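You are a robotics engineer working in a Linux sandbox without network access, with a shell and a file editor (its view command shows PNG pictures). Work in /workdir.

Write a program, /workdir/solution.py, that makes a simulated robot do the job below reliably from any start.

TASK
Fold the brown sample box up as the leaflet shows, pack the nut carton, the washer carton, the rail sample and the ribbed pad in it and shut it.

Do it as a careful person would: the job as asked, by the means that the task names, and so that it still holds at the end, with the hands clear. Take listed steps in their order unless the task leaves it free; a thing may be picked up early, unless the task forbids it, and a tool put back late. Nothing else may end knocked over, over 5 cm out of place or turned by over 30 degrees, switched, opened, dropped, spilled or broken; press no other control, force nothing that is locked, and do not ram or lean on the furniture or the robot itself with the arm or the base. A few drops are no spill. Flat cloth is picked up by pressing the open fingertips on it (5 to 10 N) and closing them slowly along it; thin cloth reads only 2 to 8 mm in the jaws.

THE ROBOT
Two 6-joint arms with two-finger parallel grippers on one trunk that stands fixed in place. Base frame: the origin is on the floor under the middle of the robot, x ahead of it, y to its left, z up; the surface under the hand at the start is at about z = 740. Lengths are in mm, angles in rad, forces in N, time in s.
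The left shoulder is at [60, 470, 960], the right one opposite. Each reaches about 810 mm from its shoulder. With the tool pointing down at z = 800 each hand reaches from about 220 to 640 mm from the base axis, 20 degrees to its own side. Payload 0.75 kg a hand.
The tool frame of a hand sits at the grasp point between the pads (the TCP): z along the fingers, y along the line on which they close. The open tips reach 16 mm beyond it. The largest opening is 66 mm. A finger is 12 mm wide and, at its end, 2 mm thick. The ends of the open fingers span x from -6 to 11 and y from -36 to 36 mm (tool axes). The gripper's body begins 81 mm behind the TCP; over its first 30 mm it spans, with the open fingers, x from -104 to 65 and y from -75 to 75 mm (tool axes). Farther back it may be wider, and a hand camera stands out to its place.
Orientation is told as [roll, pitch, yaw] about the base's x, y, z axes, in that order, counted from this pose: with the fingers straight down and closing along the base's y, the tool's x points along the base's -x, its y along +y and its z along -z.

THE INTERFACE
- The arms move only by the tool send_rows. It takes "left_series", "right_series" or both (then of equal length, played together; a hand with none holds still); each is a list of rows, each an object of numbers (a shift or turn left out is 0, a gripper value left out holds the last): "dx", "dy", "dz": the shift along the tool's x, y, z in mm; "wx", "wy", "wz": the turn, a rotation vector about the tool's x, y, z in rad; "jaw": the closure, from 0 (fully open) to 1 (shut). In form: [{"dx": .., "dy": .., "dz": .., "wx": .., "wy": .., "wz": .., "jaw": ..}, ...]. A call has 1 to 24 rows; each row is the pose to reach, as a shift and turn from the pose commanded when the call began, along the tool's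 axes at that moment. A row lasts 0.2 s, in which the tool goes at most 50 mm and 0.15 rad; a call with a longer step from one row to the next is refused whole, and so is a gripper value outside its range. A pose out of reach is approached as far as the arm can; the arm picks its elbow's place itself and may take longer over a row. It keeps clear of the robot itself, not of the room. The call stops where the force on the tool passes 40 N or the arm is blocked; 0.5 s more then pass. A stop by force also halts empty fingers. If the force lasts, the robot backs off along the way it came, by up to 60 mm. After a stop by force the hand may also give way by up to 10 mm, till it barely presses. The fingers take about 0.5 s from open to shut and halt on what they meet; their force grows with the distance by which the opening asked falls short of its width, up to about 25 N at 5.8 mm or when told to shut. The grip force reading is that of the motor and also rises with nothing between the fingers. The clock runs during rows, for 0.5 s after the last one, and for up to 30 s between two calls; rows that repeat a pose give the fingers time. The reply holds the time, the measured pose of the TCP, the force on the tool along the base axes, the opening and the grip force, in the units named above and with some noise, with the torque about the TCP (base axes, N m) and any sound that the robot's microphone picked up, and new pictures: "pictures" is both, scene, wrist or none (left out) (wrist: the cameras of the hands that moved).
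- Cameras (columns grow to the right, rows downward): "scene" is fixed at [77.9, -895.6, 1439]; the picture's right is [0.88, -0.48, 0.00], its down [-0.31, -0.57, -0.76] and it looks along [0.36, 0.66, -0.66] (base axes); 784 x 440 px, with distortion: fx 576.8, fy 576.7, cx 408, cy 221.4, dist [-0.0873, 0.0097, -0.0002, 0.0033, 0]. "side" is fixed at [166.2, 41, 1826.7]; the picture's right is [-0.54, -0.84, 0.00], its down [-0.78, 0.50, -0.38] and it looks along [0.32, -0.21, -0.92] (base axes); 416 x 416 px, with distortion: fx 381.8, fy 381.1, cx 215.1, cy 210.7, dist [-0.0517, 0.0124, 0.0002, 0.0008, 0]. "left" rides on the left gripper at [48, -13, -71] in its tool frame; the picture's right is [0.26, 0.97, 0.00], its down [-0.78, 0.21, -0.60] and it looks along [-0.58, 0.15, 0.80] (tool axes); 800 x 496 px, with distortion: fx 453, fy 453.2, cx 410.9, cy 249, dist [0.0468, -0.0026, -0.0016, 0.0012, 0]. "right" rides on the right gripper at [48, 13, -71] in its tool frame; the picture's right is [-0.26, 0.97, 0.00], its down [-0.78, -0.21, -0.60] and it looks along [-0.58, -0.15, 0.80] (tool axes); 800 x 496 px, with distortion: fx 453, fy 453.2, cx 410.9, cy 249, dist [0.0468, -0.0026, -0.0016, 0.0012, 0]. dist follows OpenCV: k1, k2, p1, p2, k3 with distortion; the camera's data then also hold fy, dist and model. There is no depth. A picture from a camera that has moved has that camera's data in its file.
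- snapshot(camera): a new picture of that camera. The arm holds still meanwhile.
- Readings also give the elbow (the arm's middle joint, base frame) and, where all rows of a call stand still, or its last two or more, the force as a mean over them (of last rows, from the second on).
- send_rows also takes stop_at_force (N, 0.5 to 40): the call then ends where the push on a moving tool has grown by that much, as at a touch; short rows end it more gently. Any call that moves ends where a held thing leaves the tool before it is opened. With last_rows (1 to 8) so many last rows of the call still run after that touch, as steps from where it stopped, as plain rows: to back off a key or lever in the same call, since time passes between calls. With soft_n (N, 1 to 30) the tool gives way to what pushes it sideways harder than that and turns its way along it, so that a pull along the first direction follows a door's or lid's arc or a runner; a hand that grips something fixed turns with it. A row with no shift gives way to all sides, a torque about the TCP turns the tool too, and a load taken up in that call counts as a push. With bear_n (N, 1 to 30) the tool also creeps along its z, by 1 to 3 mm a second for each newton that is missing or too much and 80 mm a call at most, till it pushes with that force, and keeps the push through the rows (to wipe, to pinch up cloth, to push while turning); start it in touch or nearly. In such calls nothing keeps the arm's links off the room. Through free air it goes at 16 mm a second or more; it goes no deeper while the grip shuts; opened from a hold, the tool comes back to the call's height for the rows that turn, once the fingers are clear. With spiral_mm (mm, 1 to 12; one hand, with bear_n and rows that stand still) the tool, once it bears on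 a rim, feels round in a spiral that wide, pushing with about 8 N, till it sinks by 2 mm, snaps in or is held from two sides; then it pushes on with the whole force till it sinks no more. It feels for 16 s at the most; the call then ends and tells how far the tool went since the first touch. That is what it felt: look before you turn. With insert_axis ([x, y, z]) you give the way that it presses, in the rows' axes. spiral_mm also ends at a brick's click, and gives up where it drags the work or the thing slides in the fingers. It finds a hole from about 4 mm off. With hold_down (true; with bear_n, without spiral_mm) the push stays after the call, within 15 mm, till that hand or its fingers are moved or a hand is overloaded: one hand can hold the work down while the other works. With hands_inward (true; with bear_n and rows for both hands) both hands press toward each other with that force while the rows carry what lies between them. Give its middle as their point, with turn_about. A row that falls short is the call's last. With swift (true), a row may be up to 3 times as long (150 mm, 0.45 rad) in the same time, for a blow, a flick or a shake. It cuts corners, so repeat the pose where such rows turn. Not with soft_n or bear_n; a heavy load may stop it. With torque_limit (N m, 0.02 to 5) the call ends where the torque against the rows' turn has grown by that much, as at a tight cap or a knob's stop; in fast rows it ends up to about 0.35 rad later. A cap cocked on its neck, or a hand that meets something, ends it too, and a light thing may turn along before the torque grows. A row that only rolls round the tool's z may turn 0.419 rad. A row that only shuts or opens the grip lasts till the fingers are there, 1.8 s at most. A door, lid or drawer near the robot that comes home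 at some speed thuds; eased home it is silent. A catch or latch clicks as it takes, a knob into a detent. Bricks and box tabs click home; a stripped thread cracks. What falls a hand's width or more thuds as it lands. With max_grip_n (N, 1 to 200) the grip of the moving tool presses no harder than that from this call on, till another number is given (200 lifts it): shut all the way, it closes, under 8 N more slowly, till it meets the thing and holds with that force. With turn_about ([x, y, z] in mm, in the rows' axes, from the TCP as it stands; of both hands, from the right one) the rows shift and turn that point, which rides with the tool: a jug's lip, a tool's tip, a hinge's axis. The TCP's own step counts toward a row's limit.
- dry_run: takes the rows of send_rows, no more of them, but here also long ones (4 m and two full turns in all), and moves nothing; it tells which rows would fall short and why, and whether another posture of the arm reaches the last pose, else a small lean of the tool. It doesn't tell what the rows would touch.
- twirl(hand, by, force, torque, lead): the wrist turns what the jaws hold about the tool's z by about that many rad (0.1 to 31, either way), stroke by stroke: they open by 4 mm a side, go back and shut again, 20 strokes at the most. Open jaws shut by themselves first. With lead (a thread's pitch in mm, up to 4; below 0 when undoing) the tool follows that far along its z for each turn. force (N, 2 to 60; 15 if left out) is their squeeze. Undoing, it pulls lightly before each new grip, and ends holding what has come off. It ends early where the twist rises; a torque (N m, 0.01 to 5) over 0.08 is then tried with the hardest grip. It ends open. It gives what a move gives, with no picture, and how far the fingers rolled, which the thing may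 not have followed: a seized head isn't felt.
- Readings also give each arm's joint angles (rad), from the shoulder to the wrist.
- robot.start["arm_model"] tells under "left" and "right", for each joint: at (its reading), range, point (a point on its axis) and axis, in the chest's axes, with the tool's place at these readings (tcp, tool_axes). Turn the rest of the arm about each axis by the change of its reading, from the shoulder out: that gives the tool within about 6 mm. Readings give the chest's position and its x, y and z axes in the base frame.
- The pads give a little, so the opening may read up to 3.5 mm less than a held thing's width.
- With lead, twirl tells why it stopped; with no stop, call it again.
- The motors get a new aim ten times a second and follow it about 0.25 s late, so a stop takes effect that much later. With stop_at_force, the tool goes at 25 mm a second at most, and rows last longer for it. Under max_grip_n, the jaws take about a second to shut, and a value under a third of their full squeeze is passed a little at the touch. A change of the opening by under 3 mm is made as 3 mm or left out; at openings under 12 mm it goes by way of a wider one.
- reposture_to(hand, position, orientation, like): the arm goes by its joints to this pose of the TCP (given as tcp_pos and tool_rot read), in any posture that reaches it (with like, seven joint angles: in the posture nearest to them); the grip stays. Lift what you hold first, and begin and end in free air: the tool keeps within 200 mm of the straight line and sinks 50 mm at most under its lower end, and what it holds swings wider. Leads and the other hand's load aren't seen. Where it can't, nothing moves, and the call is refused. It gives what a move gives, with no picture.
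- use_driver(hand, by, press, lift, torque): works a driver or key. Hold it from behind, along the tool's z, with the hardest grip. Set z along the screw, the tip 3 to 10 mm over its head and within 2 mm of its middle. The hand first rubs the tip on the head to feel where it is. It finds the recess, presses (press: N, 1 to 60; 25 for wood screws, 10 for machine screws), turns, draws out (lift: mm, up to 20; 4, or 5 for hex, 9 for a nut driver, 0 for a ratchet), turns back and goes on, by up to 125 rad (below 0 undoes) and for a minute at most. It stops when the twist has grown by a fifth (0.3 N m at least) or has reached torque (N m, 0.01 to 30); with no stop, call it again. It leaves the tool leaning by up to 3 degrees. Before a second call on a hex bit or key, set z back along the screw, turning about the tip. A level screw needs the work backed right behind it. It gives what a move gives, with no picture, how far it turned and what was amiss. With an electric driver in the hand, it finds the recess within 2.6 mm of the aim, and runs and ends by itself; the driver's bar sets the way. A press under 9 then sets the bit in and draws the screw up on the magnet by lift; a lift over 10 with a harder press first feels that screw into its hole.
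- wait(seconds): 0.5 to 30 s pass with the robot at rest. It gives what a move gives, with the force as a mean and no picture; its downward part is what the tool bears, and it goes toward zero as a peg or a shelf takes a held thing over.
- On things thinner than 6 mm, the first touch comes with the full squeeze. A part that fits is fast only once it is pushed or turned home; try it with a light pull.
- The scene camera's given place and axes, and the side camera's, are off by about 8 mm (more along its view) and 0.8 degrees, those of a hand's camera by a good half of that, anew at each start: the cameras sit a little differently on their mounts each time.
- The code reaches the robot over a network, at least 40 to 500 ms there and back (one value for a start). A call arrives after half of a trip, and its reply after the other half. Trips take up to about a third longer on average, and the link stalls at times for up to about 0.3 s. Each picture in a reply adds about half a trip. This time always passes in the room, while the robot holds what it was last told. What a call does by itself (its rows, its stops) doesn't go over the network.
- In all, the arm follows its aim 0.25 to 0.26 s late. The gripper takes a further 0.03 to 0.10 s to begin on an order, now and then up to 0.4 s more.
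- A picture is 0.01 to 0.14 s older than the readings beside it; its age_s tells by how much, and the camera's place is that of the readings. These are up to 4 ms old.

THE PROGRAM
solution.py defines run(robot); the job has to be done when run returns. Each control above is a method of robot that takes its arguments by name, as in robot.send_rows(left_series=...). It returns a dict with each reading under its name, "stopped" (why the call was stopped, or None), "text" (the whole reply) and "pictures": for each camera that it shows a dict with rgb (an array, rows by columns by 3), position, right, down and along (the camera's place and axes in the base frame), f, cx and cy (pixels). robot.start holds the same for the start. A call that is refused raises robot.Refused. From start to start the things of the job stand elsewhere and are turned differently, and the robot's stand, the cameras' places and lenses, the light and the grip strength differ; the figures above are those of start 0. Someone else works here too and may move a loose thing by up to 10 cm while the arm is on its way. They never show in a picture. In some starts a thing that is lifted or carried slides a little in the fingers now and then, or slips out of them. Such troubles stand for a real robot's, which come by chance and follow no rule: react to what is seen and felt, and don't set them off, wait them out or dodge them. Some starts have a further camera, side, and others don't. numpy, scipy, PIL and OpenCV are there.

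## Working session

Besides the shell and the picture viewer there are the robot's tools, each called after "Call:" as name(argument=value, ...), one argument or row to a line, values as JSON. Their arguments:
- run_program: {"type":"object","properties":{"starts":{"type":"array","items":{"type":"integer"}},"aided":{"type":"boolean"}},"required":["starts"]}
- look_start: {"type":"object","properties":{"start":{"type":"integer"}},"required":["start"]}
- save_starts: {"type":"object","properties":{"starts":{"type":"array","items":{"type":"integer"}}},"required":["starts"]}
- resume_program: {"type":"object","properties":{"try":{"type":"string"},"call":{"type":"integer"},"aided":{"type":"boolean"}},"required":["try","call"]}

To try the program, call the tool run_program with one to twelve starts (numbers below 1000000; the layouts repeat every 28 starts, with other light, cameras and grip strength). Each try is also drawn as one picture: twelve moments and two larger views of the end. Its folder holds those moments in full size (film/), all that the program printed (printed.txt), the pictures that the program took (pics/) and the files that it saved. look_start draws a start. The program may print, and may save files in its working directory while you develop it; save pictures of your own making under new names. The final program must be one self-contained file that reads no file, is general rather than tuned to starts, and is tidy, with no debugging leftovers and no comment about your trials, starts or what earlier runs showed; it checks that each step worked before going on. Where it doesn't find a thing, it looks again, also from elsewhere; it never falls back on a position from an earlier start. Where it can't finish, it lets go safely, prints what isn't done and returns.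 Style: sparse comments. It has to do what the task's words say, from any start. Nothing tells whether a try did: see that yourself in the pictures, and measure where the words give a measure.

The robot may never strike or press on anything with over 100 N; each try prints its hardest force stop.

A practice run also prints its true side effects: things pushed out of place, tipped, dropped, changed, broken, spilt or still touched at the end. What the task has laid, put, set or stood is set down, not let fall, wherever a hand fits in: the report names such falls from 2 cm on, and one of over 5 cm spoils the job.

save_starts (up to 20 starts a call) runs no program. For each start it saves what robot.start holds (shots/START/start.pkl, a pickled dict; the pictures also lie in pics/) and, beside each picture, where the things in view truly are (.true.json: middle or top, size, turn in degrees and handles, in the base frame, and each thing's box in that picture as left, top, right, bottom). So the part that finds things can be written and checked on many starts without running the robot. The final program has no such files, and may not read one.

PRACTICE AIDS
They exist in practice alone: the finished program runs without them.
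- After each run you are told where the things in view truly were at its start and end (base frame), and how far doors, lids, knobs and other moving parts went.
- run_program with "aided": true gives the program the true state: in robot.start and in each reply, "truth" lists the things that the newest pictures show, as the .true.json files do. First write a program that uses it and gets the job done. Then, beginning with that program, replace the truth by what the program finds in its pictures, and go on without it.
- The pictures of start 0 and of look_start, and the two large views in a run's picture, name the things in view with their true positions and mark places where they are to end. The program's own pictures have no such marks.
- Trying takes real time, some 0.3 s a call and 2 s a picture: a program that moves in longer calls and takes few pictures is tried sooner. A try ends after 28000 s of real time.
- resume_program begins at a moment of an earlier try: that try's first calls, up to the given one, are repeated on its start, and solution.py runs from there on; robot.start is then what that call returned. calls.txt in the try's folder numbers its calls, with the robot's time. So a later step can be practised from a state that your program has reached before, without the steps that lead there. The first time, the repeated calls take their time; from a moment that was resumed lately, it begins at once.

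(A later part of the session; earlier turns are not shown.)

```bash
cd /workdir; cat src/a_geom.py src/b_arm.py
```

```text
"""Fold the sample box from its flat blank, pack the four samples and shut the lid.

Box frame: origin in the middle of the floor, u across the box, v toward the lid, z up
from the table. Lengths are in mm, forces in N; leans and hinge angles are in degrees.
"""
import re
from collections import namedtuple
from contextlib import suppress
from functools import partial

import cv2
import numpy as np
from numpy.linalg import norm
from scipy.optimize import least_squares
from scipy.spatial import ConvexHull
from scipy.spatial.transform import Rotation

TABLE_Z = 740.0
U, V, Z = np.eye(3)
NO_FORCE = np.zeros(3)


class Trouble(Exception):
    """A step could not be carried out."""


# ---------------------------------------------------------------- geometry

def turn(vector):
    return Rotation.from_rotvec(vector).as_matrix()


def turn_vector(matrix):
    return Rotation.from_matrix(matrix).as_rotvec()


def unit(vectors):
    return vectors / (norm(vectors, axis=-1, keepdims=True) + 1e-9)


def wrap(angle, period=2 * np.pi):
    return (angle + period / 2) % period - period / 2


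def heading(degrees, first, second):
    return np.cos(np.radians(degrees)) * first + np.sin(np.radians(degrees)) * second


def climb(score, start, steps):
    """Coordinate search for the maximum of score."""
    x, best = np.array(start, float), score(start)
    for scale in (1, 0.5, 0.25, 0.1, 0.05):
        moves = np.vstack([np.diag(steps), -np.diag(steps)]) * scale
        for _ in range(12):
            scores = [score(x + move) for move in moves]
            if max(scores) <= best:
                break
            x, best = x + moves[np.argmax(scores)], max(scores)
    return x


def tool(yaw, lean_u=0, lean_v=0):
    """Tool axes with the fingers down and the wrist leaning toward +u and +v."""
    yaw, lean_u, lean_v = np.radians([yaw, lean_u, lean_v])
    return turn(lean_u * V) @ turn(-lean_v * U) @ turn(yaw * Z) @ np.diag([-1.0, 1, -1])


class Frame:
    """A frame on the table; flip = -1 mirrors it, so that the hands can trade roles."""

    def __init__(self, x=0.0, y=0.0, yaw=0.0, flip=1):
        self.pose, self.flip = np.array([x, y, yaw]), flip
        self.origin = np.array([x, y, TABLE_Z])
        self.axes = turn(yaw * Z) * [1, flip, 1]

    def point(self, p):
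        return self.origin + np.asarray(p, float) @ self.axes.T

    def local(self, p):
        return (p - self.origin) @ self.axes

    def tool(self, axes):
        return self.axes @ axes * [1, self.flip, 1]

    def moved(self, change):
        return Frame(*(self.pose + change), self.flip)

    def gap(self, other):
        change = other.pose - self.pose
        return np.array([*change[:2], wrap(change[2])])


TABLE = Frame()


# ---------------------------------------------------------------- arms

UPPER_ARM = np.array([59.6, 0, 300])
FOREARM = 300.0
WRIST_TO_TCP = 200.0
TIP = np.array([2.6, 0, 16.0])
REACH = 586.0
OPEN = 66.0
JOINT_LOW = np.array([-3.0, -1.8, 0.32, -3.0, -1.8, -3.03])
JOINT_HIGH = np.array([3.0, 1.21, 3.08, 3.0, 2.18, 3.03])
JOINT_STIFFNESS = np.array([60, 330, 380, 22, 70, 8.0])
ROW_KEYS = ('dx', 'dy', 'dz', 'wx', 'wy', 'wz', 'jaw')

# A waypoint: place of the tip, tool axes, opening, force to apply, and the finger whose tip
# is meant (+1, -1, or 0 for the middle). What is left out stays as it was.
Way = namedtuple('Way', 'at axes width force finger', defaults=[None] * 5)


class Hand:
    """One arm: its kinematics, its calibration and what it was last told."""

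    def __init__(self, name, start):
        self.name, self.side = name, 1 if name == 'right' else -1
        self.shoulder = np.array([60, -470 * self.side, 960.0])
        self.offsets, self.mount_error = np.zeros(6), np.zeros(6)
        self.slack = np.zeros(6)
        self.mate, self.green = None, None
        self.read(start)
        self.finger = 0
        self.rest()
        picture, (tcp, axes) = start['pictures'][name], self.reading
        self.mount = (np.asarray(picture['position']) - tcp) @ axes, axes.T @ camera_axes(picture)

    def read(self, reply):
        axes = Rotation.from_euler('xyz', reply[self.name + '_tool_rot']).as_matrix() @ tool(0)
        self.reading = np.array(reply[self.name + '_tcp_pos'], float), axes
        self.opening, self.felt = reply[self.name + '_gripper_width'], reply[self.name + '_ft_force']

    def rest(self):
        """Take the measured pose as the commanded one, as the robot does after a stop."""
        self.sent, self.aim, self.force = self.reading, self.tip(), NO_FORCE
        self.width = np.clip(self.opening, 0, OPEN)

    def links(self, q):
        """A point on each joint's axis, these axes, and the tool's axes."""
        s = self.side
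        base = turn(s * q[0] * Z)
        elbow = self.shoulder + base @ turn(q[1] * V) @ UPPER_ARM
        forearm = base @ turn((q[1] + q[2]) * V)
        wrist = elbow + FOREARM * forearm[:, 2]
        rolled = forearm @ turn(s * q[3] * Z)
        axes = rolled @ turn(q[4] * V) @ turn(s * q[5] * Z)
        pivots = [self.shoulder, self.shoulder, elbow, wrist, wrist, wrist]
        spins = [s * Z, base[:, 1], base[:, 1], s * forearm[:, 2], rolled[:, 1], s * axes[:, 2]]
        return np.array(pivots), np.array(spins), axes

    def forward(self, q):
        pivots, _, axes = self.links(q)
        return pivots[3] + WRIST_TO_TCP * axes[:, 2], axes

    def inverse(self, tcp, axes):
        arm = tcp - WRIST_TO_TCP * axes[:, 2] - self.shoulder
        upper, crook = norm(UPPER_ARM), np.arctan2(UPPER_ARM[0], UPPER_ARM[2])
        bend = np.arccos(np.clip((arm @ arm - upper ** 2 - FOREARM ** 2) / (2 * upper * FOREARM), -1, 1))
        pitch = (np.arctan2(norm(arm[:2]), arm[2]) - crook
                 - np.arctan2(FOREARM * np.sin(bend), upper + FOREARM * np.cos(bend)))
        swing, s = np.arctan2(arm[1], arm[0]), self.side
        m = (turn(swing * Z) @ turn((pitch + bend + crook) * V)).T @ axes
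        return np.array([s * swing, pitch, bend + crook, s * np.arctan2(m[1, 2], m[0, 2]),
                         np.arccos(np.clip(m[2, 2], -1, 1)), s * np.arctan2(m[2, 1], -m[2, 0])])

    def joints(self, tip, axes):
        return self.inverse(tip - axes @ TIP, axes)

    def arm(self, tip, axes):
        return tip - axes @ (TIP + WRIST_TO_TCP * Z) - self.shoulder

    def lean_in(self, tip, axes):
        """Lean the tool toward the shoulder as far as it takes to reach the point."""
        for _ in range(60):
            arm = self.arm(tip, axes)
            if norm(arm) <= REACH:
                return axes
            axes = turn(0.01 * unit(np.cross(axes[:, 2], arm))) @ axes
        raise Trouble(f'the {self.name} hand cannot reach {tip.round()}')

    def tip(self):
        tcp, axes = self.forward(self.inverse(*self.reading) + self.offsets)
        return tcp + axes @ TIP, axes

    def camera(self, q, offsets, mount_error):
        tcp, axes = self.forward(q + offsets)
        return tcp + axes @ (self.mount[0] + mount_error[:3]), axes @ turn(mount_error[3:]) @ self.mount[1]

    def lag(self, wrist):
        """How far the joints rest from their command; the shoulder's share grows with the reach."""
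        load = norm((wrist - self.shoulder)[:2]) / 500
        friction = np.array([0.0015, 0.016 * load, 0.006, 0.002, 0.003, 0.003])
        return [0, 0.025 * load - 0.017, -0.001, 0, 0.002, 0] - friction * self.slack

    def plan(self, frame, ways, step, twist):
        """Rows through the waypoints, with friction, sag and the wanted force fed forward."""
        rows = []
        for way in ways:
            (p0, r0), w0, f0 = self.aim, self.width, self.force
            finger = self.finger if way.finger is None else way.finger * frame.flip
            r1 = r0 if way.axes is None else frame.tool(way.axes)
            w1 = w0 if way.width is None else way.width
            f1 = f0 if way.force is None else frame.axes @ way.force
            p1 = p0
            if way.at is not None:
                p1 = frame.point(way.at) - r1[:, 1] * finger * w1 / 2 + tip_rise(r1, finger) * Z
            r1 = self.lean_in(p1, r1)
            q0, q1, swing = self.joints(p0, r0), self.joints(p1, r1), turn_vector(r0.T @ r1)
            far = norm(swing) > 0.8 or norm(p1 - p0) > 150
            count = int(np.ceil(max(norm(p1 - p0) / step, norm(swing) / twist, norm(f1 - f0) / 3,
                                    abs(w1 - w0) / 25, far * abs(q1 - q0).max() / twist, 1)))
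            last = q0
            for t in np.arange(1, count + 1) / count:
                p, w = p0 + t * (p1 - p0), w0 + t * (w1 - w0)
                r = self.lean_in(p, self.forward(q0 + t * (q1 - q0))[1] if far else r0 @ turn(t * swing))
                q = self.joints(p, r)
                self.slack, last = np.clip(self.slack + (q - last) / 0.002, -1, 1), q
                pivots, spins, _ = self.links(q)
                torque = np.cross(spins, p + r[:, 1] * finger * w / 2 - pivots) @ (f0 + t * (f1 - f0)) / 1000
                q = q - self.offsets
                if (q < JOINT_LOW).any() or (q > JOINT_HIGH).any():
                    raise Trouble(f'the {self.name} arm would pass a joint limit')
                q = np.clip(q - self.lag(pivots[3]) + torque / JOINT_STIFFNESS, JOINT_LOW, JOINT_HIGH)
                rows.append((*self.forward(q), 1 - w / OPEN))
            self.aim, self.width, self.force, self.finger = (p1, r1), w1, f1, finger
        return rows


def tip_rise(axes, finger):
    """How far the lowest corner of a leaning fingertip lies under its middle."""
    across = max(axes[2, 2] - 2 * finger * axes[2, 1], 0) if finger else 2 * abs(axes[2, 1])
    return 4.3 * abs(axes[2, 0]) + across


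def camera_axes(picture):
    return np.array([picture['right'], picture['down'], picture['along']], float).T


def between(a, b, t):
    return a[0] + t * (b[0] - a[0]), a[1] @ turn(t * turn_vector(a[1].T @ b[1])), b[2]


class Arms:
    """Plays waypoints on both arms and takes pictures with their cameras."""

    def __init__(self, robot):
        self.robot = robot
        self.left, self.right = self.hands = Hand('left', robot.start), Hand('right', robot.start)
        self.left.mate, self.right.mate = self.right, self.left
        self.clicks = 0

    def move(self, frame, paths, step=30, twist=0.12, hold=0, carrying=False, **options):
        paths = {hand: paths.get(hand, [Way()]) for hand in self.hands if hand in paths or hand.force.any()}
        saved = {hand: dict(vars(hand)) for hand in paths}
        try:
            rows = {hand: hand.plan(frame, ways, step, twist) for hand, ways in paths.items()}
        except Trouble:
            for hand, state in saved.items():
                vars(hand).update(state)
            raise
        count = max(map(len, rows.values())) + hold
        rows = [{hand: own[min(k, len(own) - 1)] for hand, own in rows.items()} for k in range(count)]
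        while rows:
            rows = self.subdivide(rows)
            stop = self.send(rows[:24], options)
            if not stop:
                rows = rows[24:]
            elif 'held thing' in stop and not carrying:
                for hand in self.hands:
                    hand.sent = hand.reading
                row = re.search(r'row (\d+)', stop)
                rows = rows[min(int(row[1]) if row else 24, len(rows), 24) - 1:]
            else:
                for hand in self.hands:
                    hand.rest()
                raise Trouble(stop)

    @staticmethod
    def subdivide(rows):
        result, last = [], {hand: hand.sent for hand in rows[0]}
        for row in rows:
            parts = 1 + int(max(max(norm(row[h][0] - last[h][0]) / 48,
                                    norm(turn_vector(last[h][1].T @ row[h][1])) / 0.145) for h in row))
            result += [{h: between(last[h], row[h], (k + 1) / parts) for h in row} for k in range(parts)]
            last = row
        return result

    def send(self, rows, options):
        series = {}
        for hand in rows[0]:
            tcp, axes = hand.sent
            series[hand.name + '_series'] = [
                dict(zip(ROW_KEYS, map(float, [*(p - tcp) @ axes, *turn_vector(axes.T @ r), jaw])))
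                for p, r, jaw in (row[hand] for row in rows)]
        reply = self.robot.send_rows(**series, **options)
        for hand in rows[0]:
            hand.sent = rows[-1][hand][:2]
        self.hear(reply)
        return reply['stopped']

    def wait(self, seconds):
        self.hear(self.robot.wait(seconds=seconds))

    def hear(self, reply):
        self.clicks += reply['text'].count('click')
        for hand in self.hands:
            hand.read(reply)

    def view(self, hand):
        return View(hand, self.robot.snapshot(camera=hand.name)['pictures'][hand.name])
```

```bash
cd /workdir; cat src/f_job.py
```

```text
# ---------------------------------------------------------------- the job

# Where both arms reach every crease, for a lid that points to the left.
WORK_POSE = (402.0, -45.0, np.radians(-8))
# Tip and leans for the right hand; the left one mirrors them.
SURVEY = (((400, -140, 280), (-80, 0, -20)), ((440, -350, 300), (0, 0, 0)), ((300, -330, 300), (0, 10, 0)),
          ((330, -130, 290), (0, 5, -10)), ((400, -260, 280), (90, 0, -10)), ((470, -300, 250), (150, -20, -5)))
SURVEY_SHIFTS = (0, 0, 0), (40, -30, 30), (-30, -10, 40)
# Views of the blank in the box frame, for the hand at its front wall and the hand at its lid.
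FORE_VIEWS = (((30, -150, 150), (90, 0, 10)), ((40, -20, 110), (90, 8, -25)), ((-60, -130, 130), (0, 0, -15)),
              ((0, -40, 140), (-90, 0, -25)))
AFT_VIEWS = (((0, 250, 150), (90, 0, 25)), ((40, 170, 130), (80, 0, 35)), ((-60, 220, 130), (0, 0, 25)),
             ((0, 260, 160), (-90, 0, 10)))
FRONT_VIEW = Way((-20, -160, 210), tool(90, 0, 3), OPEN, NO_FORCE, 0)
LID_VIEW = Way((20, 240, 210), tool(90, 0, 33), OPEN, NO_FORCE, 0)
SIDE_VIEWS = {s: FRONT_VIEW._replace(at=(60 * s - 10, -175, 165)) for s in (1, -1)}
BACK_VIEW = LID_VIEW._replace(at=(45, 170, 215))
WING_VIEWS = {s: LID_VIEW._replace(at=(40 * s + 20, 210, 220)) for s in (1, -1)}
STAND_BACK = Way((0, -260, 170), tool(90), OPEN, NO_FORCE, 0)
AFT_STAND_BACK = Way((-30, 330, 225), tool(-90, 0, 20))
OVER_LID = 225.0
# The part of the floor that the fingers reach and the lid's wings and flap leave free, and each item's place in it.
INSIDE_MIDDLE, INSIDE_HALF = np.array([(0, 4.5), (67, 60.5)])
SLOTS = {'nut carton': (46, 28), 'washer carton': (-46, 28), 'rail sample': (0, 18), 'ribbed pad': (-43, -37)}
TRIES = 4
Held = namedtuple('Held', 'hand item origin axes offset')


def arc(hinge, out, angle, radius, push=0.0, squeeze=0.0):
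    """The waypoint on a panel's outer face, pushing it round its hinge and squeezing it toward the hinge."""
    along, round_ = heading(angle, out, Z), heading(angle + 90, out, Z)
    return Way(hinge + HINGE_Z * (Z - round_) + radius * along, force=push * round_ - squeeze * along)


def lid_way(wall, lid, radius, push=1.0):
    """The waypoint on the lid's outside; under a low lid the finger meets it at its far edge."""
    hinge, slope = PANELS['back wall'].hinge + WALL * heading(wall, V, Z), wall + lid
    if slope >= 45:
        return arc(hinge, V, slope, radius, push)
    way = arc(hinge, V, slope, LID, push)
    return way._replace(at=way.at - (LID - radius) * heading(45, V, Z))


def corner_way(lid, flap, push):
    """One finger on the lid and the other on its flap."""
    upper = lid_way(90, lid, 123).at
    hinge = PANELS['back wall'].hinge + WALL * Z + LID * heading(90 + lid, V, Z)
    span = upper - arc(hinge, V, 90 + lid + flap, 24).at
    return Way(upper, tool(0, 0, -np.degrees(np.arctan2(span[2], span[1]))), norm(span), (0, push, -0.5), 1)


class Job:
    """The fore hand works on the front wall's side of the box, the aft hand on the lid's side."""

    def __init__(self, robot):
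        self.arms, self.troubles = Arms(robot), (Trouble, robot.Refused)
        self.calibration = Calibration(self.arms.hands)
        self.box = self.fore = self.aft = self.holder = None
        self.angles, self.unsure = dict.fromkeys(PANELS, 0.0), []
        self.free = np.zeros(MAP_X.shape, bool)
        self.places, self.packed, self.held = {}, [], None

    def move(self, paths, **options):
        self.arms.move(self.box, paths, **options)

    def rise(self, hand, height):
        """Let off the force and go straight up, if the hand is lower."""
        at = TABLE.local(hand.aim[0])
        self.arms.move(TABLE, {hand: [Way(force=NO_FORCE, finger=0), Way((*at[:2], max(at[2], height)))]}, step=20)

    def bear_down(self, hands, force):
        """Make up the pressure of hands that touch, going by what they feel."""
        self.arms.move(TABLE, {hand: [Way(force=hand.force - (force - hand.felt[2]) * Z)] for hand in hands})

    def touch(self, hand, at):
        """Come down on the table; gives the shift that makes the touch a light one."""
        self.move({hand: [Way(at), Way(force=-2 * Z)]}, step=3)
        return np.clip((hand.felt[2] - 10) / 3.5, -2, 8) * Z

    # ------------------------------------------------------------ finding the things

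    def survey(self, shift=(0, 0, 0)):
        views = []
        for hand in self.arms.hands:
            self.rise(hand, 240)
        for at, leans in SURVEY:
            paths = {hand: [Way(np.add(at, shift) * [1, hand.side, 1], Frame(flip=hand.side).tool(tool(*leans)), OPEN)]
                     for hand in self.arms.hands}
            self.arms.move(TABLE, paths, step=40, hold=1)
            views += [self.arms.view(hand) for hand in self.arms.hands]
        return views

    def calibrate(self, views):
        """Refine the calibration and the pose of the blank; tells whether both hands saw it."""
        calibration, known = self.calibration, len(self.calibration.sightings)
        self.box = find_blank(views)
        calibration.frames.append(self.box)
        for spans in ((60, 40, 25, 12, 6, 4), (24, 12, 6, 3), (8, 4, 3)):
            del calibration.sightings[known:]
            good = {view.hand for view in views if calibration.add_blank(view, spans)}
            self.box = calibration.solve()
        return len(good) == 2

    def find_things(self):
        for shift in SURVEY_SHIFTS:
            views = self.survey(shift)
            for view in views:
                self.calibration.add_fingers(view)
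            if not self.calibrate(views):
                continue
            self.fore, self.aft = (self.arms.right, self.arms.left)[::self.box.flip]
            self.free |= sum(view.top_down(view.table) > 0.9 for view in views) > 0
            for item in ITEMS:
                self.note_item(item, views)
            if len(self.places) == len(ITEMS):
                break
        if self.fore is None:
            raise Trouble('the flat box was not found')

    def note_item(self, item, views, near=None, radius=0):
        sightings = [s for s in (sight_item(view, item, near, radius) for view in views) if s]
        if sightings:
            self.set_place(item, max(sightings, key=lambda s: s.score))
        return bool(sightings)

    def set_place(self, item, sighting):
        if item in self.places:
            old = self.places[item]
            self.free |= footprint(old.frame, [outline(old.size, 12)]) > 0
        self.places[item] = sighting

    def room(self, item):
        """How far each cell of the table is from everything but this item and the flat box."""
        own = self.places[item]
        taken = ~(self.free | (blank_print(self.box) | footprint(own.frame, [outline(own.size, 14)]) > 0))
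        taken = cv2.morphologyEx(taken.astype(np.uint8), cv2.MORPH_OPEN, np.ones((3, 3)))
        for other, place in self.places.items():
            if other != item:
                taken |= footprint(place.frame, [outline(place.size)])
        return distance_to(taken)

    def look(self, hand, way):
        """Measure the box's pose and hinge angles from about this waypoint."""
        for shift in ((0, 0, 0), (-40, 0, 50), (30, 0, 100)):
            self.move({hand: [way._replace(at=np.add(way.at, shift))]}, hold=1)
            view = self.arms.view(hand)
            state = locate_box(view, self.box, self.angles, self.unsure)
            if state:
                (self.box, self.angles), self.unsure = state, []
                return view
        raise Trouble('the box is not where it was')

    # ------------------------------------------------------------ handling the samples

    def in_box(self, item):
        return self.angles['front wall'] > 45 and (abs(self.box.local(self.places[item].frame.origin)) < (95, 76, 1)).all()

    def hand_for(self, item):
        if self.in_box(item):
            return self.fore
        return self.arms.left if self.places[item].frame.pose[1] > 0 else self.arms.right

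    def packing_lean(self, hand):
        return 20 if hand is self.aft else 5

    def grasp_for(self, item, lid_up):
        hand = self.hand_for(item)
        return choose_grasp(hand, self.places[item], self.packing_lean(hand), self.room(item), lid_up and self.work_frame())

    def travel(self, hand, at, axes, height, **options):
        """Go to a point given in the base frame, at no less than that height, and over the lid if it is in the way."""
        here, there = TABLE.local(hand.aim[0]), TABLE.local(at)
        height = max(here[2], there[2], height)
        if self.angles['back wall'] > 10:
            track = self.box.local(TABLE.point(np.linspace(here, there, 20)))
            if (abs(track[:, :2] - (0, 165)) < (190, 95)).all(1).any() and norm((there - here)[:2]) > 60:
                height = max(height, OVER_LID)
        ways = [Way((*here[:2], height), finger=0), Way((*there[:2], height), axes), Way(there)]
        self.arms.move(TABLE, {hand: ways}, **options)

    def make_way(self, hand):
        """Take the other hand out of this one's way to the box."""
        other = hand.mate
        if self.angles['back wall'] > 10 and norm(self.box.local(other.aim[0])[:2]) < 250:
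            way = STAND_BACK if other is self.fore else AFT_STAND_BACK
            self.travel(other, self.box.point(way.at), self.box.tool(way.axes), 120)

    def search(self, item):
        """Look for an item that is not where it was: from above that place first, then all over the table."""
        if item in self.places:
            hand, near = self.hand_for(item), self.places[item].frame.origin
            outward = unit((near - hand.shoulder) * [1, 1, 0])
            self.make_way(hand)
            for swing in (0, 0.9):
                facing = turn((np.arctan2(outward[1], outward[0]) + swing * hand.side) * Z)
                self.travel(hand, near - 110 * facing[:, 0] + 250 * Z, facing @ tool(0), 250, hold=1)
                if self.note_item(item, [self.arms.view(hand)], near, 220):
                    return
        if not any(self.note_item(item, self.survey(shift)) for shift in SURVEY_SHIFTS):
            raise Trouble(f'the {item.name} was not found')

    def approach(self, item):
        """Come down over the item till two looks agree on where it lies; gives the hand and the grasp."""
        if item not in self.places:
            self.search(item)
        for _ in range(2 * TRIES):
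            hand, grasp = self.hand_for(item), self.grasp_for(item, self.angles['back wall'] > 10)
            self.make_way(hand)
            self.arms.move(TABLE, {hand: [Way(width=OPEN)]})
            self.travel(hand, grasp.tip + grasp.axes @ HOVER, grasp.axes, 90, hold=1)
            grasp = self.follow(hand, item, grasp, 20)
            if grasp:
                self.arms.move(TABLE, {hand: [Way(TABLE.local(grasp.tip + grasp.axes @ CLOSE_BY), grasp.axes)]},
                               step=15, hold=1)
                grasp = self.follow(hand, item, grasp, 8)
            if grasp:
                return hand, grasp
        raise Trouble(f'the {item.name} could not be approached')

    def follow(self, hand, item, grasp, tolerance):
        """Look at the item again and shift the grasp with it; None if it lies farther off than that."""
        before = self.places[item]
        if not self.note_item(item, [self.arms.view(hand)], before.frame.origin, 130):
            self.search(item)
            return None
        change = before.frame.gap(self.places[item].frame)
        swing = wrap(change[2], np.pi / 2 if before.size[0] == before.size[1] else np.pi)
        if norm(change[:2]) > tolerance or abs(swing) > tolerance / 45 or before.size != self.places[item].size:
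            return None
        tip = grasp.tip + [*change[:2], 0]
        return Grasp(tip, hand.lean_in(tip, turn(swing * Z) @ grasp.axes), grasp.strain)

    def grip(self, hand, item, grasp):
        place = self.places[item]
        at, width = TABLE.local(grasp.tip) + CARD * Z * self.in_box(item), place.size[1]
        opening = min(width + 12, OPEN) if self.in_box(item) else OPEN
        self.arms.move(TABLE, {hand: [Way(at + 22 * Z, width=opening), Way(at)]}, step=6, hold=1)
        self.arms.move(TABLE, {hand: [Way(width=width - 9)]}, hold=4)
        tip, axes = hand.tip()
        self.held = Held(hand, item, place, grasp.axes, axes.T @ ((grasp.tip - tip) * [1, 1, 0]) * [1, 0, 1])
        self.check_held()
        self.arms.move(TABLE, {hand: [Way(at + 38 * Z)]}, step=10, carrying=True)
        self.check_held()

    def holding(self):
        return self.held and -5 < self.held.hand.opening - self.held.origin.size[1] < 16

    def check_held(self):
        if not self.holding():
            raise Trouble(f'the {self.held.item.name} is not in the fingers')

    def set_down(self, target, floor=0.0):
        """Lower the held item till it rests at the target, let go and draw back."""
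        hand, item, _, _, offset = self.held
        at = TABLE.local(target.frame.point(grip_point(target) + floor * Z) - hand.aim[1] @ offset)
        self.arms.move(TABLE, {hand: [Way(at + 26 * Z)]}, step=12, hold=1, carrying=True)
        self.check_held()
        self.arms.move(TABLE, {hand: [Way(at + 22 * Z), Way(at + 10 * Z)]}, step=6, carrying=True)
        self.arms.move(TABLE, {hand: [Way(at), Way(force=-2 * Z)]}, step=4, hold=1)
        self.arms.move(TABLE, {hand: [Way(width=min(hand.opening + 10, OPEN))]}, hold=3)
        self.held = None
        self.set_place(item, target)
        self.arms.move(TABLE, {hand: [Way(at + 25 * Z, force=NO_FORCE), Way(at + 70 * Z)]}, step=10)

    def carry(self, target, axes, floor=0.0):
        hand = self.held.hand
        height = 88 if floor or self.in_box(self.held.item) else 45
        self.travel(hand, target.frame.point(height * Z), axes, height, step=25, carrying=True)
        self.set_down(target, floor)

    def work_frame(self):
        x, y, yaw = WORK_POSE
        return Frame(x, y * self.box.flip, yaw * self.box.flip, self.box.flip)

    def slide_frames(self):
        gap = self.box.gap(self.work_frame())
        return [self.box.moved(t * gap) for t in np.linspace(0, 1, 9)]

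    def box_distance(self):
        """How far each cell of the table is from the box and from its way to the working place."""
        return distance_to(sum(map(blank_print, self.slide_frames())))

    def needs_parking(self, item):
        place = self.places[item]
        in_the_way = self.box_distance()[cells(place.frame.point(edge_points(place.size)))].min() < 26
        return in_the_way or self.grasp_for(item, True).strain > 5

    def parking(self, hand, item, grasp):
        """A free spot near by, clear of the box and easy to reach, and the tool's axes there."""
        place, room, box = self.places[item], self.room(item), self.box_distance()
        spots = np.stack([MAP_X, MAP_Y, np.full_like(MAP_X, TABLE_Z)], -1)[::2, ::2].reshape(-1, 3)
        reach = norm((spots - hand.shoulder)[:, :2], axis=1)
        spots = spots[(reach > 300) & (reach < 560) & (spots[:, 1] * hand.side < -60) & (spots[:, 0] > 290)]
        options = []
        for swing in np.radians([0, 30, -30, 60, -60, 90, -90]):
            body = cells(spots[:, None] + edge_points(place.size) @ (turn(swing * Z) @ place.frame.axes).T)
            fingers = cells(spots[:, None] + np.outer([-42, 42], turn(swing * Z) @ grasp.axes[:, 1]))
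            slack = np.min([room[body].min(1) - 16, box[body].min(1) - 34, room[fingers].min(1) - 8], 0)
            merit = np.minimum(slack, 12) - 0.04 * norm(spots - place.frame.origin, axis=1) - 2 * abs(swing)
            options += [(merit[k], spots[k], swing) for k in np.argsort(-merit)[:240:6] if slack[k] > -10]
        for _, spot, swing in sorted(options, key=lambda option: -option[0]):
            axes = turn(swing * Z) @ grasp.axes
            q, parked = hand.joints(spot, axes), place._replace(frame=Frame(*spot[:2], place.frame.pose[2] + swing))
            if (q[4] > 0.2 and abs(q[5]) < 2.8 and abs(q[5] - hand.joints(*grasp[:2])[5]) < 2.5
                    and clearance(spot, axes, TABLE, PLATFORM) > 10
                    and choose_grasp(hand, parked, self.packing_lean(hand), room, self.work_frame()).strain < 1):
                return parked, axes
        raise Trouble(f'there is no free spot for the {item.name}')

    def park(self, hand, item, grasp):
        parked, axes = self.parking(hand, item, grasp)
        self.grip(hand, item, grasp)
        self.carry(parked, axes)

    def clear_way(self):
        """Set the samples that lie in the box's way, or are hard to reach, on a better spot."""
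        for item in ITEMS:
            if item in self.places and self.needs_parking(item):
                for _ in range(TRIES):
                    hand, grasp = self.approach(item)
                    if not self.needs_parking(item):
                        break
                    self.park(hand, item, grasp)
                self.rise(hand, 150)

    def gap_in_box(self, item, spots, half):
        """How far a rectangle with these half sides keeps from the packed items, for each spot in the box."""
        gaps = [np.full(len(spots), 99.0)]
        for other in self.packed:
            if other != item:
                points = self.box.local(self.places[other].frame.point(edge_points(self.places[other].size)))
                gaps.append((abs(spots[:, None] - points[:, :2]) - half).max(2).min(1))
        return np.min(gaps, 0)

    def slot(self, item):
        """The item's own place in the box, shifted as far as the packed items ask."""
        size, (u, v) = self.places[item].size, SLOTS[item.name]
        half = np.array([size[1], size[0]]) / 2
        spots = np.mgrid[-66:67:2.0, -66:67:2.0].reshape(2, -1).T + INSIDE_MIDDLE
        rim = (INSIDE_HALF - half - abs(spots - INSIDE_MIDDLE)).min(1)
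        gap = np.minimum(self.gap_in_box(item, spots, half), self.gap_in_box(item, spots, (half[0] + 8, 8)) + 4)
        merit = np.minimum(np.minimum(gap, 10), rim + 10) - 0.1 * norm(spots - INSIDE_MIDDLE - (u, v * self.box.flip), axis=1)
        place = self.box.point((*spots[merit.argmax()], 0))
        return self.places[item]._replace(frame=Frame(*place[:2], self.box.pose[2] + np.pi / 2))

    def lies_well(self, item):
        """Whether the item lies in the box, clear of the others and of the lid's wings and flap."""
        place = self.places[item]
        points = self.box.local(place.frame.point(edge_points(place.size)))[:, :2]
        inner = [self.places[other].frame.local(self.box.point(np.pad(points, ((0, 0), (0, 1)))))
                 for other in self.packed]
        overlaps = [(np.divide(self.places[other].size[:2], 2) - abs(p[:, :2])).min(1).max()
                    for other, p in zip(self.packed, inner)]
        return (abs(points - INSIDE_MIDDLE) < INSIDE_HALF + (13, 7)).all() and max(overlaps, default=0) < 2

    def put_in(self, item):
        for _ in range(TRIES):
            hand, grasp = self.approach(item)
            if grasp.strain <= 5 or self.in_box(item):
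                break
            self.park(hand, item, grasp)
        else:
            raise Trouble(f'the {item.name} cannot be gripped squarely')
        target, sign = self.slot(item), 1 if hand is self.aft else -1
        self.grip(hand, item, grasp)
        self.carry(target, self.box.tool(tool(-90 * sign, 0, sign * self.packing_lean(hand))), CARD)

    def pack(self, item):
        for _ in range(TRIES):
            if item not in self.places or not self.in_box(item):
                self.put_in(item)
            self.make_way(self.fore)
            self.rise(self.fore, 120)
            spot = self.box.local(self.places[item].frame.origin)
            view = self.look(self.fore, Way(spot + [0, -55, 130], tool(90, 0, -5), OPEN))
            if not self.note_item(item, [view], self.box.origin, 130):
                self.search(item)
            elif self.lies_well(item):
                self.packed.append(item)
                return
            else:
                self.put_in(item)
        raise Trouble(f'the {item.name} does not lie well in the box')

    # ------------------------------------------------------------ bringing the blank within reach

    def drag(self):
        """Slide the blank to the working place under the fingertips of both hands."""
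        frames = self.slide_frames()
        edge = max(MAP_X[self.free.sum(1) > 60].min() + 45, 285)
        spots = {self.fore: [(u, v) for v in (-152, -100, -55, 0) for u in (0, 55, -55)],
                 self.aft: [(u, v) for v in (245, 220, 195, 165) for u in (0, 40, 70, -60)]}
        down, touch, slide, up = {}, {}, {}, {}
        for hand, sign in ((self.fore, -1), (self.aft, 1)):
            spot = max(((u, v, CARD) for u, v in spots[hand]),
                       key=lambda p: min(frames[0].point(p)[0], frames[-1].point(p)[0], edge))
            track = np.array([TABLE.local(frame.point(spot)) for frame in frames])
            axes = max((frames[-1].tool(tool(90, 0, lean * sign)) for lean in (15, 5, -8)),
                       key=lambda axes: min(0.45, *(hand.joints(p, axes)[4] for p in TABLE.point(track))))
            pulls = 5 * unit(np.gradient(track, axis=0))
            self.rise(hand, 90)
            down[hand] = [Way(track[0] + 90 * Z, axes, 10, NO_FORCE, 0), Way(track[0] + 10 * Z)]
            touch[hand] = [Way(track[0]), Way(force=-5 * Z)]
            slide[hand] = list(zip(track, pulls))
            up[hand] = [Way(force=NO_FORCE), Way(track[-1] + 15 * Z)]
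        self.arms.move(TABLE, down)
        self.arms.move(TABLE, touch, step=4, hold=1)
        self.bear_down(touch, 16)
        presses = {hand: hand.force for hand in slide}
        self.arms.move(TABLE, {hand: [Way(p, force=presses[hand] + pull) for p, pull in slide[hand]] for hand in slide},
                       step=40, hold=2)
        self.arms.move(TABLE, {hand: [Way(force=presses[hand])] + up[hand] for hand in up}, step=8)
        self.free |= blank_print(self.box) * (MAP_X > edge - 45) > 0
        self.box = frames[-1]

    def view_blank(self, count):
        views = []
        for hand in self.arms.hands:
            self.rise(hand, 90)
        for (fore_at, fore_leans), (aft_at, aft_leans) in zip(FORE_VIEWS[:count], AFT_VIEWS):
            self.move({self.fore: [Way(fore_at, tool(*fore_leans), OPEN)],
                       self.aft: [Way(aft_at, tool(*aft_leans), OPEN)]}, hold=1)
            views += [self.arms.view(hand) for hand in self.arms.hands]
        if not self.calibrate(views):
            self.calibrate(self.survey())

    def place_blank(self):
        for _ in range(6):
            gap = self.box.gap(self.work_frame())
            if norm(gap[:2]) < 9 and abs(gap[2]) < 0.045:
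                break
            self.clear_way()
            self.drag()
            self.view_blank(1)
        gap = self.box.gap(self.work_frame())
        if norm(gap[:2]) > 25 or abs(gap[2]) > 0.12:
            raise Trouble('the flat box could not be brought within reach')
        self.clear_way()
        self.view_blank(4)
```

```bash
cd /workdir; cat src/d_box.py src/z_dev.py src/zz_exp.py; cat sh.sh resume.py build.sh; ls runs | tail -20
```

```text
# ---------------------------------------------------------------- the box

def rectangle(u0, u1, v0, v1):
    return [(u0, v0), (u1, v0), (u1, v1), (u0, v1)]


def mirrored(outline, s):
    return [(s * u, v) for u, v in outline]


CARD = 3.0
HINGE_Z = 1.4
WALL = 48.0
LID = 143.1

# Each panel: the one it hangs on, a point of its hinge, the way it points when flat, its outline.
Panel = namedtuple('Panel', 'parent hinge out outline')
PANELS = {
    'floor': Panel(None, None, None, rectangle(-96.3, 96.3, -76.6, 76.6)),
    'front wall': Panel('floor', -76.6 * V, -V, rectangle(-97.8, 97.8, -124.6, -76.6)),
    'wall top': Panel('front wall', -124.6 * V, -V, rectangle(-93.5, 93.5, -131.5, -124.6)),
    'inner wall': Panel('wall top', -131.5 * V, -V, [(-93.4, -131.5), (93.4, -131.5), (91.5, -176.1), (-91.5, -176.1)]),
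    'back wall': Panel('floor', 76.6 * V, V, rectangle(-96, 96, 76.6, 124.5)),
    'lid': Panel('back wall', 124.5 * V, V, rectangle(-92, 92, 124.5, 267.6)),
    'flap': Panel('lid', 267.6 * V, V, [(-86.9, 267.6), (86.9, 267.6), (75.2, 306.9), (-75.2, 306.9)]),
}
for _s in (1, -1):
    PANELS['tab', _s] = Panel('inner wall', -176.1 * V, -V, rectangle(37.3 * _s, 69.5 * _s, -179.1, -176.1))
    PANELS['side', _s] = Panel('floor', 96.3 * _s * U, _s * U, rectangle(96.3 * _s, 144.9 * _s, -73.3, 73.3))
    PANELS['front ear', _s] = Panel(('side', _s), -73.3 * V, -V, mirrored(
        [(99.5, -73.3), (143, -73.3), (143, -111.8), (133, -131.8), (99.5, -131.8)], _s))
    PANELS['back ear', _s] = Panel(('side', _s), 73.3 * V, V, mirrored(
        [(99.4, 73.3), (142.4, 73.3), (142.4, 108.7), (132.4, 128.6), (99.4, 128.6)], _s))
    PANELS['wing', _s] = Panel('lid', 92 * _s * U, _s * U, mirrored(
        [(92, 130.5), (104.6, 135), (117.4, 148.2), (131.6, 174.1), (131.6, 245.2), (92, 260.6)], _s))
BOX = Shape([prism(panel.outline, CARD) for panel in PANELS.values()])


def panel_poses(angles):
    poses = {}
    for name, panel in PANELS.items():
        axes, origin = poses.get(panel.parent, (np.eye(3), np.zeros(3)))
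        if angles.get(name):
            hinge, fold = panel.hinge + HINGE_Z * Z, turn(np.radians(angles[name]) * np.cross(panel.out, Z))
            axes, origin = axes @ fold, origin + axes @ (hinge - fold @ hinge)
        poses[name] = axes, origin
    return tuple(np.array(column) for column in zip(*poses.values()))


FLAT = panel_poses({})


def footprint(frame, outlines):
    mask = np.zeros(MAP_X.shape, np.uint8)
    for outline in outlines:
        points = frame.point(np.pad(outline, ((0, 0), (0, 1))))
        fill_hull(mask, (points[:, 1::-1] - [MAP_Y[0, 0], MAP_X[0, 0]]) / MAP_CELL)
    return mask


def blank_print(frame):
    return footprint(frame, [panel.outline for panel in PANELS.values()])


def find_blank(views):
    """Coarse pose of the flat blank, from anywhere on the table."""
    votes = [view.top_down(view.card.astype(float) - view.table) for view in views]
    evidence = sum(votes) / (sum(map(abs, votes)) + 0.5)
    middle, half, best = np.array(MAP_X.shape) // 2, 90, (0, None)
    for yaw in np.radians(np.arange(0, 360, 3)):
        inside = blank_print(Frame(MAP_X[tuple(middle)], MAP_Y[tuple(middle)], yaw))
        pattern = 2.0 * inside - cv2.dilate(inside, np.ones((17, 17)))
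        pattern = pattern[middle[0] - half:middle[0] + half + 1, middle[1] - half:middle[1] + half + 1]
        score = cv2.filter2D(evidence, -1, pattern, borderType=cv2.BORDER_CONSTANT) / abs(pattern).sum()
        cell = np.unravel_index(score.argmax(), score.shape)
        if score[cell] > best[0]:
            best = score[cell], (MAP_X[cell], MAP_Y[cell], yaw)
    if best[0] < 0.25:
        raise Trouble('the flat box is not to be seen')
    x, y, yaw = best[1]
    return Frame(x, y, wrap(yaw, np.pi), 1 if np.cos(yaw) > 0 else -1)


def carried_by(names):
    """Which samples of the box's edges lie on these panels or on those that hang on them."""
    carried = set(names)
    for name, panel in PANELS.items():
        if panel.parent in carried:
            carried.add(name)
    return np.array([name in carried for name in PANELS])[BOX.part]


def refit_box(view, frame, angles, spans, ignored=()):
    """The pose of the box and the angles of its bent hinges, from values close by; None if it isn't there."""
    (place, axes), bent = view.camera(), [name for name in angles if angles[name]]

    def state(x):
        return frame.moved(x[:3]), {**angles, **{name: angles[name] + d for name, d in zip(bent, x[9:])}}

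    def placed(x):
        moved, changed = state(x)
        return in_camera((place + x[3:6], turn(x[6:9]) @ axes), moved, panel_poses(changed))

    sigma = [10, 10, 0.04] + [0.6] * 3 + [0.002] * 3 + [3] * len(bent)
    fit = fit_edges(view, BOX, placed, sigma, view.card, view.table, spans, ~carried_by(ignored))
    return state(fit.x) if fit.inliers >= 25 and fit.share >= 0.6 else None


def agreement(view, frame, angles, ignored=()):
    """How well the box's silhouette covers the card and spares the table."""
    inside = BOX.silhouette(view, in_camera(view.camera(), frame, panel_poses(angles)), ~carried_by(ignored)) > 0
    return np.count_nonzero(inside & view.card) - np.count_nonzero(inside & view.table)


def read_hinge(view, frame, angles, name, ignored):
    """A hinge's angle, by the silhouette and by the contrast along the panel's edges."""
    contrast = np.hypot(*np.gradient(view.light)) * cv2.erode(view.clear.astype(np.uint8), np.ones((9, 9)))
    own = BOX.part == list(PANELS).index(name)

    def score(angle):
        guess = {**angles, name: angle}
        points = BOX.placed(in_camera(view.camera(), frame, panel_poses(guess)), own)[0]
        edges = np.minimum(sample(contrast, view.project(points)[None]), 0.06).mean()
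        return agreement(view, frame, guess, ignored) + 30000 * edges

    return max(np.arange(-50 if angles[PANELS[name].parent] > 45 else 0, 112, 2.0), key=score)


def locate_box(view, frame, angles, unsure):
    """The pose of the box and its hinge angles; those named unsure may be anything."""
    spans = 24, 12, 6, 4
    for _ in range(2):
        start, guess = unsure and refit_box(view, frame, angles, spans, unsure) or (frame, angles)
        for k, name in enumerate(unsure):
            guess = {**guess, name: read_hinge(view, start, guess, name, unsure[k + 1:])}
        state = refit_box(view, start, guess, spans)
        if state:
            return state
        pose = climb(lambda p: agreement(view, Frame(*p, frame.flip), guess), frame.pose, [30, 30, 0.15])
        frame = Frame(*pose, frame.flip)
    return None


class Calibration:
    """Joint offsets and camera mounts of both arms, from pictures of the flat blank."""

    SIGMA = np.array([0.04] * 6 + [3.5] * 3 + [0.007] * 3)
    NOISE = np.diag(np.array([0.5] * 3 + [0.002] * 3) ** 2)

    def __init__(self, hands):
        self.hands, self.frames, self.sightings, self.mounts = hands, [], [], []

    def add_fingers(self, view):
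        dark = (view.light < -0.8) | (view.light < -0.3) & (view.blue > 0.1)
        ground = (view.light > -0.8) & (abs(view.blue + 0.05) < 0.2)
        fit = fit_edges(view, FINGERS, view.fingers, self.SIGMA[6:], dark, ground, (35, 20, 10, 5, 3))
        if fit.inliers >= 22 and fit.share >= 0.85:
            self.mounts.append((view.hand, fit.x, np.linalg.inv(np.linalg.cholesky(fit.covariance + 4 * self.NOISE))))

    def add_blank(self, view, spans):
        """Find the camera relative to the blank, which lies at about the newest of self.frames."""
        frame, (place, axes) = self.frames[-1], view.camera()

        def camera(x):
            return place + x[:3], turn(x[3:]) @ axes

        fit = fit_edges(view, BOX, lambda x: in_camera(camera(x), frame, FLAT),
                        [20] * 3 + [0.06] * 3, view.card, view.table, spans)
        if fit.inliers < 50 or fit.share < 0.7:
            return False
        whiten = np.linalg.inv(np.linalg.cholesky(fit.covariance + self.NOISE))
        self.sightings.append((view.hand, view.q, len(self.frames) - 1, frame, camera(fit.x), whiten))
        return True

    def solve(self):
        def split(x):
            errors = dict(zip(self.hands, x[:24].reshape(2, 12)))
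            return errors, [frame.moved(d) for frame, d in zip(self.frames, x[24:].reshape(-1, 3))]

        def residuals(x):
            errors, frames = split(x)
            terms = [whiten @ (errors[hand][6:] - seen) for hand, seen, whiten in self.mounts]
            for hand, q, k, then, (seen_place, seen_axes), whiten in self.sightings:
                place, axes = hand.camera(q, errors[hand][:6], errors[hand][6:])
                swing = then.axes @ frames[k].axes.T @ axes @ seen_axes.T
                terms.append(whiten @ np.r_[then.point(frames[k].local(place)) - seen_place, turn_vector(swing)])
            return np.concatenate([x / sigma] + [term / (1 + term @ term / 40) ** 0.35 for term in terms])

        sigma = np.r_[self.SIGMA, self.SIGMA, [100, 100, 0.5] * len(self.frames)]
        start = np.concatenate([np.r_[hand.offsets, hand.mount_error] for hand in self.hands])
        x = least_squares(residuals, np.pad(start, (0, len(sigma) - 24)), x_scale=sigma, max_nfev=15).x
        errors, self.frames = split(x)
        for hand in self.hands:
            hand.offsets, hand.mount_error = errors[hand][:6], errors[hand][6:]
            hand.aim = hand.tip()
        return self.frames[-1]


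# ================================================================ DEV
import pickle, sys, traceback, time
np.set_printoptions(precision=1, suppress=True, linewidth=200)
LOG = open('out.txt', 'w')
def say(*a): print(*a, file=LOG, flush=True)
NAMES = {'left side': ('side', -1), 'right side': ('side', 1), 'left front ear': ('front ear', -1), 'right front ear': ('front ear', 1),
         'left back ear': ('back ear', -1), 'right back ear': ('back ear', 1), 'left lid wing': ('wing', -1), 'right lid wing': ('wing', 1), 'lid flap': 'flap'}
def caller():
    out = []
    for f in traceback.extract_stack():
        if f.name not in ('move', 'send', 'call', 'caller', 'view', 'run', 'wait', '<module>', '<listcomp>', 'spy_view', 'wrapper') and f.filename == caller.__code__.co_filename: out.append(f'{f.name}:{f.lineno}')
    return out[-1] if out else '-'
class Spy:
    def __init__(s, robot): s.robot = robot; s.start = robot.start; s.log = []; s.ang = {}; s.things = {}; s.job = None; s.views = []; s.t = 0; s.note(robot.start)
    def note(s, r):
        t = r.get('truth'); o = []
        for x in (t['things'] if isinstance(t, dict) else t or []):
            n = x['name'][17:]; old = s.things.get(x['name']); s.things[x['name']] = x
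            if 'now' in x:
                if abs(x['now'] - s.ang.get(n, 0)) > 1.5: o.append(f"{n}={x['now']:.0f}"); s.ang[n] = x['now']
            elif x['name'] in ('brown sample box', 'nut carton', 'washer carton', 'rail sample', 'ribbed pad', 'leaflet'):
                k = f"{x['name'].split()[-1 if x['name'][0] == 'b' else 0]} {[int(c) for c in x['centre']]} {x.get('yaw', 0):.0f}/{x.get('tilt')}"
                if k != s.ang.get(x['name']): o.append(k); s.ang[x['name']] = k
        if o: say('      truth', ', '.join(o))
    def __getattr__(s, name):
        if name == 'Refused': return s.robot.Refused
        def call(**k):
            r = getattr(s.robot, name)(**k); s.t = r.get('time_s', s.t)
            d = {a: b for a, b in r.items() if a != 'pictures'}; d['call'] = name; d['pictures'] = {c: {a: b for a, b in p.items() if a != 'rgb'} for c, p in r.get('pictures', {}).items()}
            if s.job: d['sent'] = {h.name: h.sent for h in s.job.arms.hands}; d['slack'] = {h.name: h.slack for h in s.job.arms.hands}
            s.log.append(d)
            for l in r['text'].split('\n'):
                if l and not re.match(r'(stop|time_s|left_|right_|chest |taken|\w+ joints allow)', l): say('   !', l[:200])
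            if r.get('stopped'): say('   STOP', r['stopped'][:100])
            s.note(r); return r
        return call
def spy_on(robot):
    spy = Spy(robot); move, view = Arms.move, Arms.view
    def wrapper(arms, frame, paths, **k):
        try: move(arms, frame, paths, **k)
        finally:
            o = []
            for h in paths:
                p, R = h.tip(); o.append(f"{h.name[0]} {frame.local(h.aim[0] + h.aim[1][:, 1] * h.finger * h.width / 2).round()} lag {(p - h.aim[0]) @ frame.axes} w{h.opening}")
                if spy.log: spy.log[-1].setdefault('qerr', {})[h.name] = (h.joints(p, R) - h.joints(*h.aim), h.joints(*h.aim), h.slack, h.force, h.lag(h.links(h.joints(*h.aim))[0][3]))
            say(f'#{len(spy.log)} {caller()} t={spy.t}', ' | '.join(o))
    def spy_view(arms, hand):
        v = view(arms, hand); j = spy.job; v.n = len(spy.log)
        spy.views.append(dict(n=v.n, hand=hand.name, opening=hand.opening, offsets=hand.offsets, mount_error=hand.mount_error, green=hand.green, box=j.box and (*j.box.pose, j.box.flip), angles=dict(j.angles), things=dict(spy.things), by=caller()))
        return v
    Arms.move, Arms.view = wrapper, spy_view
    return spy
def report(job):
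    say('CAL box', job.box.pose[:2], np.degrees(job.box.pose[2]).round(1), job.box.flip, 'sightings', len(job.calibration.sightings), 'mounts', len(job.calibration.mounts))
    for h in job.arms.hands: say('   ', h.name, h.offsets.round(3).tolist(), h.mount_error[:3], np.degrees(h.mount_error[3:]))
def dump_state(job):
    A = job.arms; hs = {h.name: {k: v for k, v in vars(h).items() if k != 'mate'} for h in A.hands}
    fr = lambda f: (*f.pose, f.flip)
    return dict(hands=hs, box=fr(job.box), angles=dict(job.angles), unsure=list(job.unsure), free=np.packbits(job.free), clicks=A.clicks,
                places={i.name: (fr(s.frame), s.size) for i, s in job.places.items()}, packed=[i.name for i in job.packed], t=0)
def load_state(robot, spy, S):
    job = Job.__new__(Job); A = Arms.__new__(Arms); A.robot = spy; A.clicks = S['clicks']; hs = []
    for n in ('left', 'right'): h = Hand.__new__(Hand); vars(h).update({'drift': np.zeros(6), 'felt': np.zeros(3), **S['hands'][n]}); hs.append(h)
    A.left, A.right = A.hands = tuple(hs); A.left.mate, A.right.mate = A.right, A.left
    init = Arms.__new__; keep = Arms.__init__
    Arms.__new__ = staticmethod(lambda c, r: A); Arms.__init__ = lambda s, r: None
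    job.__init__(spy); Arms.__init__ = keep
    by = {i.name: i for i in ITEMS}
    job.box = Frame(*S['box']); job.angles = S['angles']; job.unsure = S['unsure']; job.free = np.unpackbits(S['free'])[:MAP_X.size].reshape(MAP_X.shape) > 0
    job.places = {by[n]: Sighting(Frame(*f), size, 1) for n, (f, size) in S['places'].items()}; job.packed = [by[n] for n in S['packed']]
    job.fore, job.aft = (A.right, A.left)[::job.box.flip]
    return job
STATE = None
import builtins
def print(*a, **k):
    if 'file' in k: return builtins.print(*a, **k)
    builtins.print(*a); say('PRINT', *a)
    if sys.exc_info()[0]: say('   at', ' '.join(f'{f.name}:{f.lineno}' for f in traceback.extract_tb(sys.exc_info()[2])))
def run(robot):
    spy = spy_on(robot); spy.states = {}
    if STATE:
        import base64, zlib
        S = pickle.loads(zlib.decompress(base64.b64decode(STATE))); job = spy.job = load_state(robot, spy, S); spy.log = [{}] * S['n']
    else: job = spy.job = Job(spy)
    try: experiment(job, spy)
    except Exception: say(traceback.format_exc())
    finally: pickle.dump(dict(log=spy.log, views=spy.views, states=spy.states, final={h.name: (h.offsets, h.mount_error) for h in job.arms.hands}), open('log.pkl', 'wb'))
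def watch(job, spy):
    look = job.look
    def wrapper(hand, way):
        unknown = job.unsure; view = look(hand, way); T = {NAMES.get(k[17:], k[17:]): v.get('now') for k, v in spy.things.items()}; fl = lambda n: (n[0], n[1] * job.box.flip) if isinstance(n, tuple) else n
        say('LOOK', len(spy.log), job.box.pose[:2], np.degrees(job.box.pose[2]).round(1), ' '.join(f"{''.join(map(str, n))}={a:.0f}/{T.get(fl(n)) or 0:.0f}{'?' * (n in unknown)}" for n, a in job.angles.items() if n in unknown or abs(a - (T.get(fl(n)) or a)) > 5.5))
        spy.states[len(spy.log)] = dump_state(job)
        return view
    job.look = wrapper
    note = job.note_item
    def noted(item, views, *a):
        ok = note(item, views, *a); t = spy.things.get(item.name, {}); s = job.places.get(item)
        if len(views) == 1 or not ok: say('SEE', len(spy.log), item.name, ok and f"{s.frame.pose[:2]} {np.degrees(s.frame.pose[2]):.0f} {s.size} {s.score:.2f}", t.get('centre'), t.get('yaw'))
        return ok
    job.note_item = noted
def steps(job, spy, first=0, last=99):
    for k, (name, step) in list(enumerate(job.steps()))[first:last]:
        say('STEP', k, name, len(spy.log))
        if job.box: spy.states[len(spy.log)] = dump_state(job)
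        if not job.attempt(name, step): print('Not done', name); return
        if k == 0: report(job); say({i.name: s.frame.pose[:2].round() for i, s in job.places.items()})
    print('done', spy.t)
def experiment(job, spy):
    watch(job, spy); steps(job, spy)
# sh.sh run from to: compact log
d=$(ls -d /workdir/runs/$1* | tail -1); sed -n "${2:-1},${3:-60}p" $d/out.txt | sed 's/ | [lr] .*//; s/ t=[0-9.]*//; s/      truth/   T/; s/ (the readings.*//; s/\. \+/ /g; s/\.\]/]/; s/\[ \+/[/g' | cut -c1-${4:-140}
# resume.py run call [file with experiment]: builds solution.py that starts from the saved state
import sys,pickle,glob,base64,zlib,os
d=sorted(glob.glob('/workdir/runs/'+sys.argv[1]+'*'))[-1]; n=int(sys.argv[2]); S=pickle.load(open(d+'/log.pkl','rb'))['states'][n]; S['n']=n
os.system('sh /workdir/build.sh')
body=open(sys.argv[3]).read() if os.path.exists(sys.argv[3]) else 'def experiment(job, spy):\n    watch(job, spy); '+sys.argv[3]+'\n'
open('/workdir/solution.py','a').write('STATE = %r\n'%base64.b64encode(zlib.compress(pickle.dumps(S))).decode()+body); print(d,n)
cat /workdir/src/[a-y]_*.py /workdir/src/z_dev.py /workdir/src/zz_exp.py > /workdir/solution.py; python3 -m py_compile /workdir/solution.py
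041_start24
042_start24
044_start23
044_start29
045_start23
045_start29
046_start29
046_start3
047_start3
048_start3
049_start3
050_start3
051_start11
051_start20
051_start21
051_start6
052_start11
053_start11
054_start11
055_start20
```

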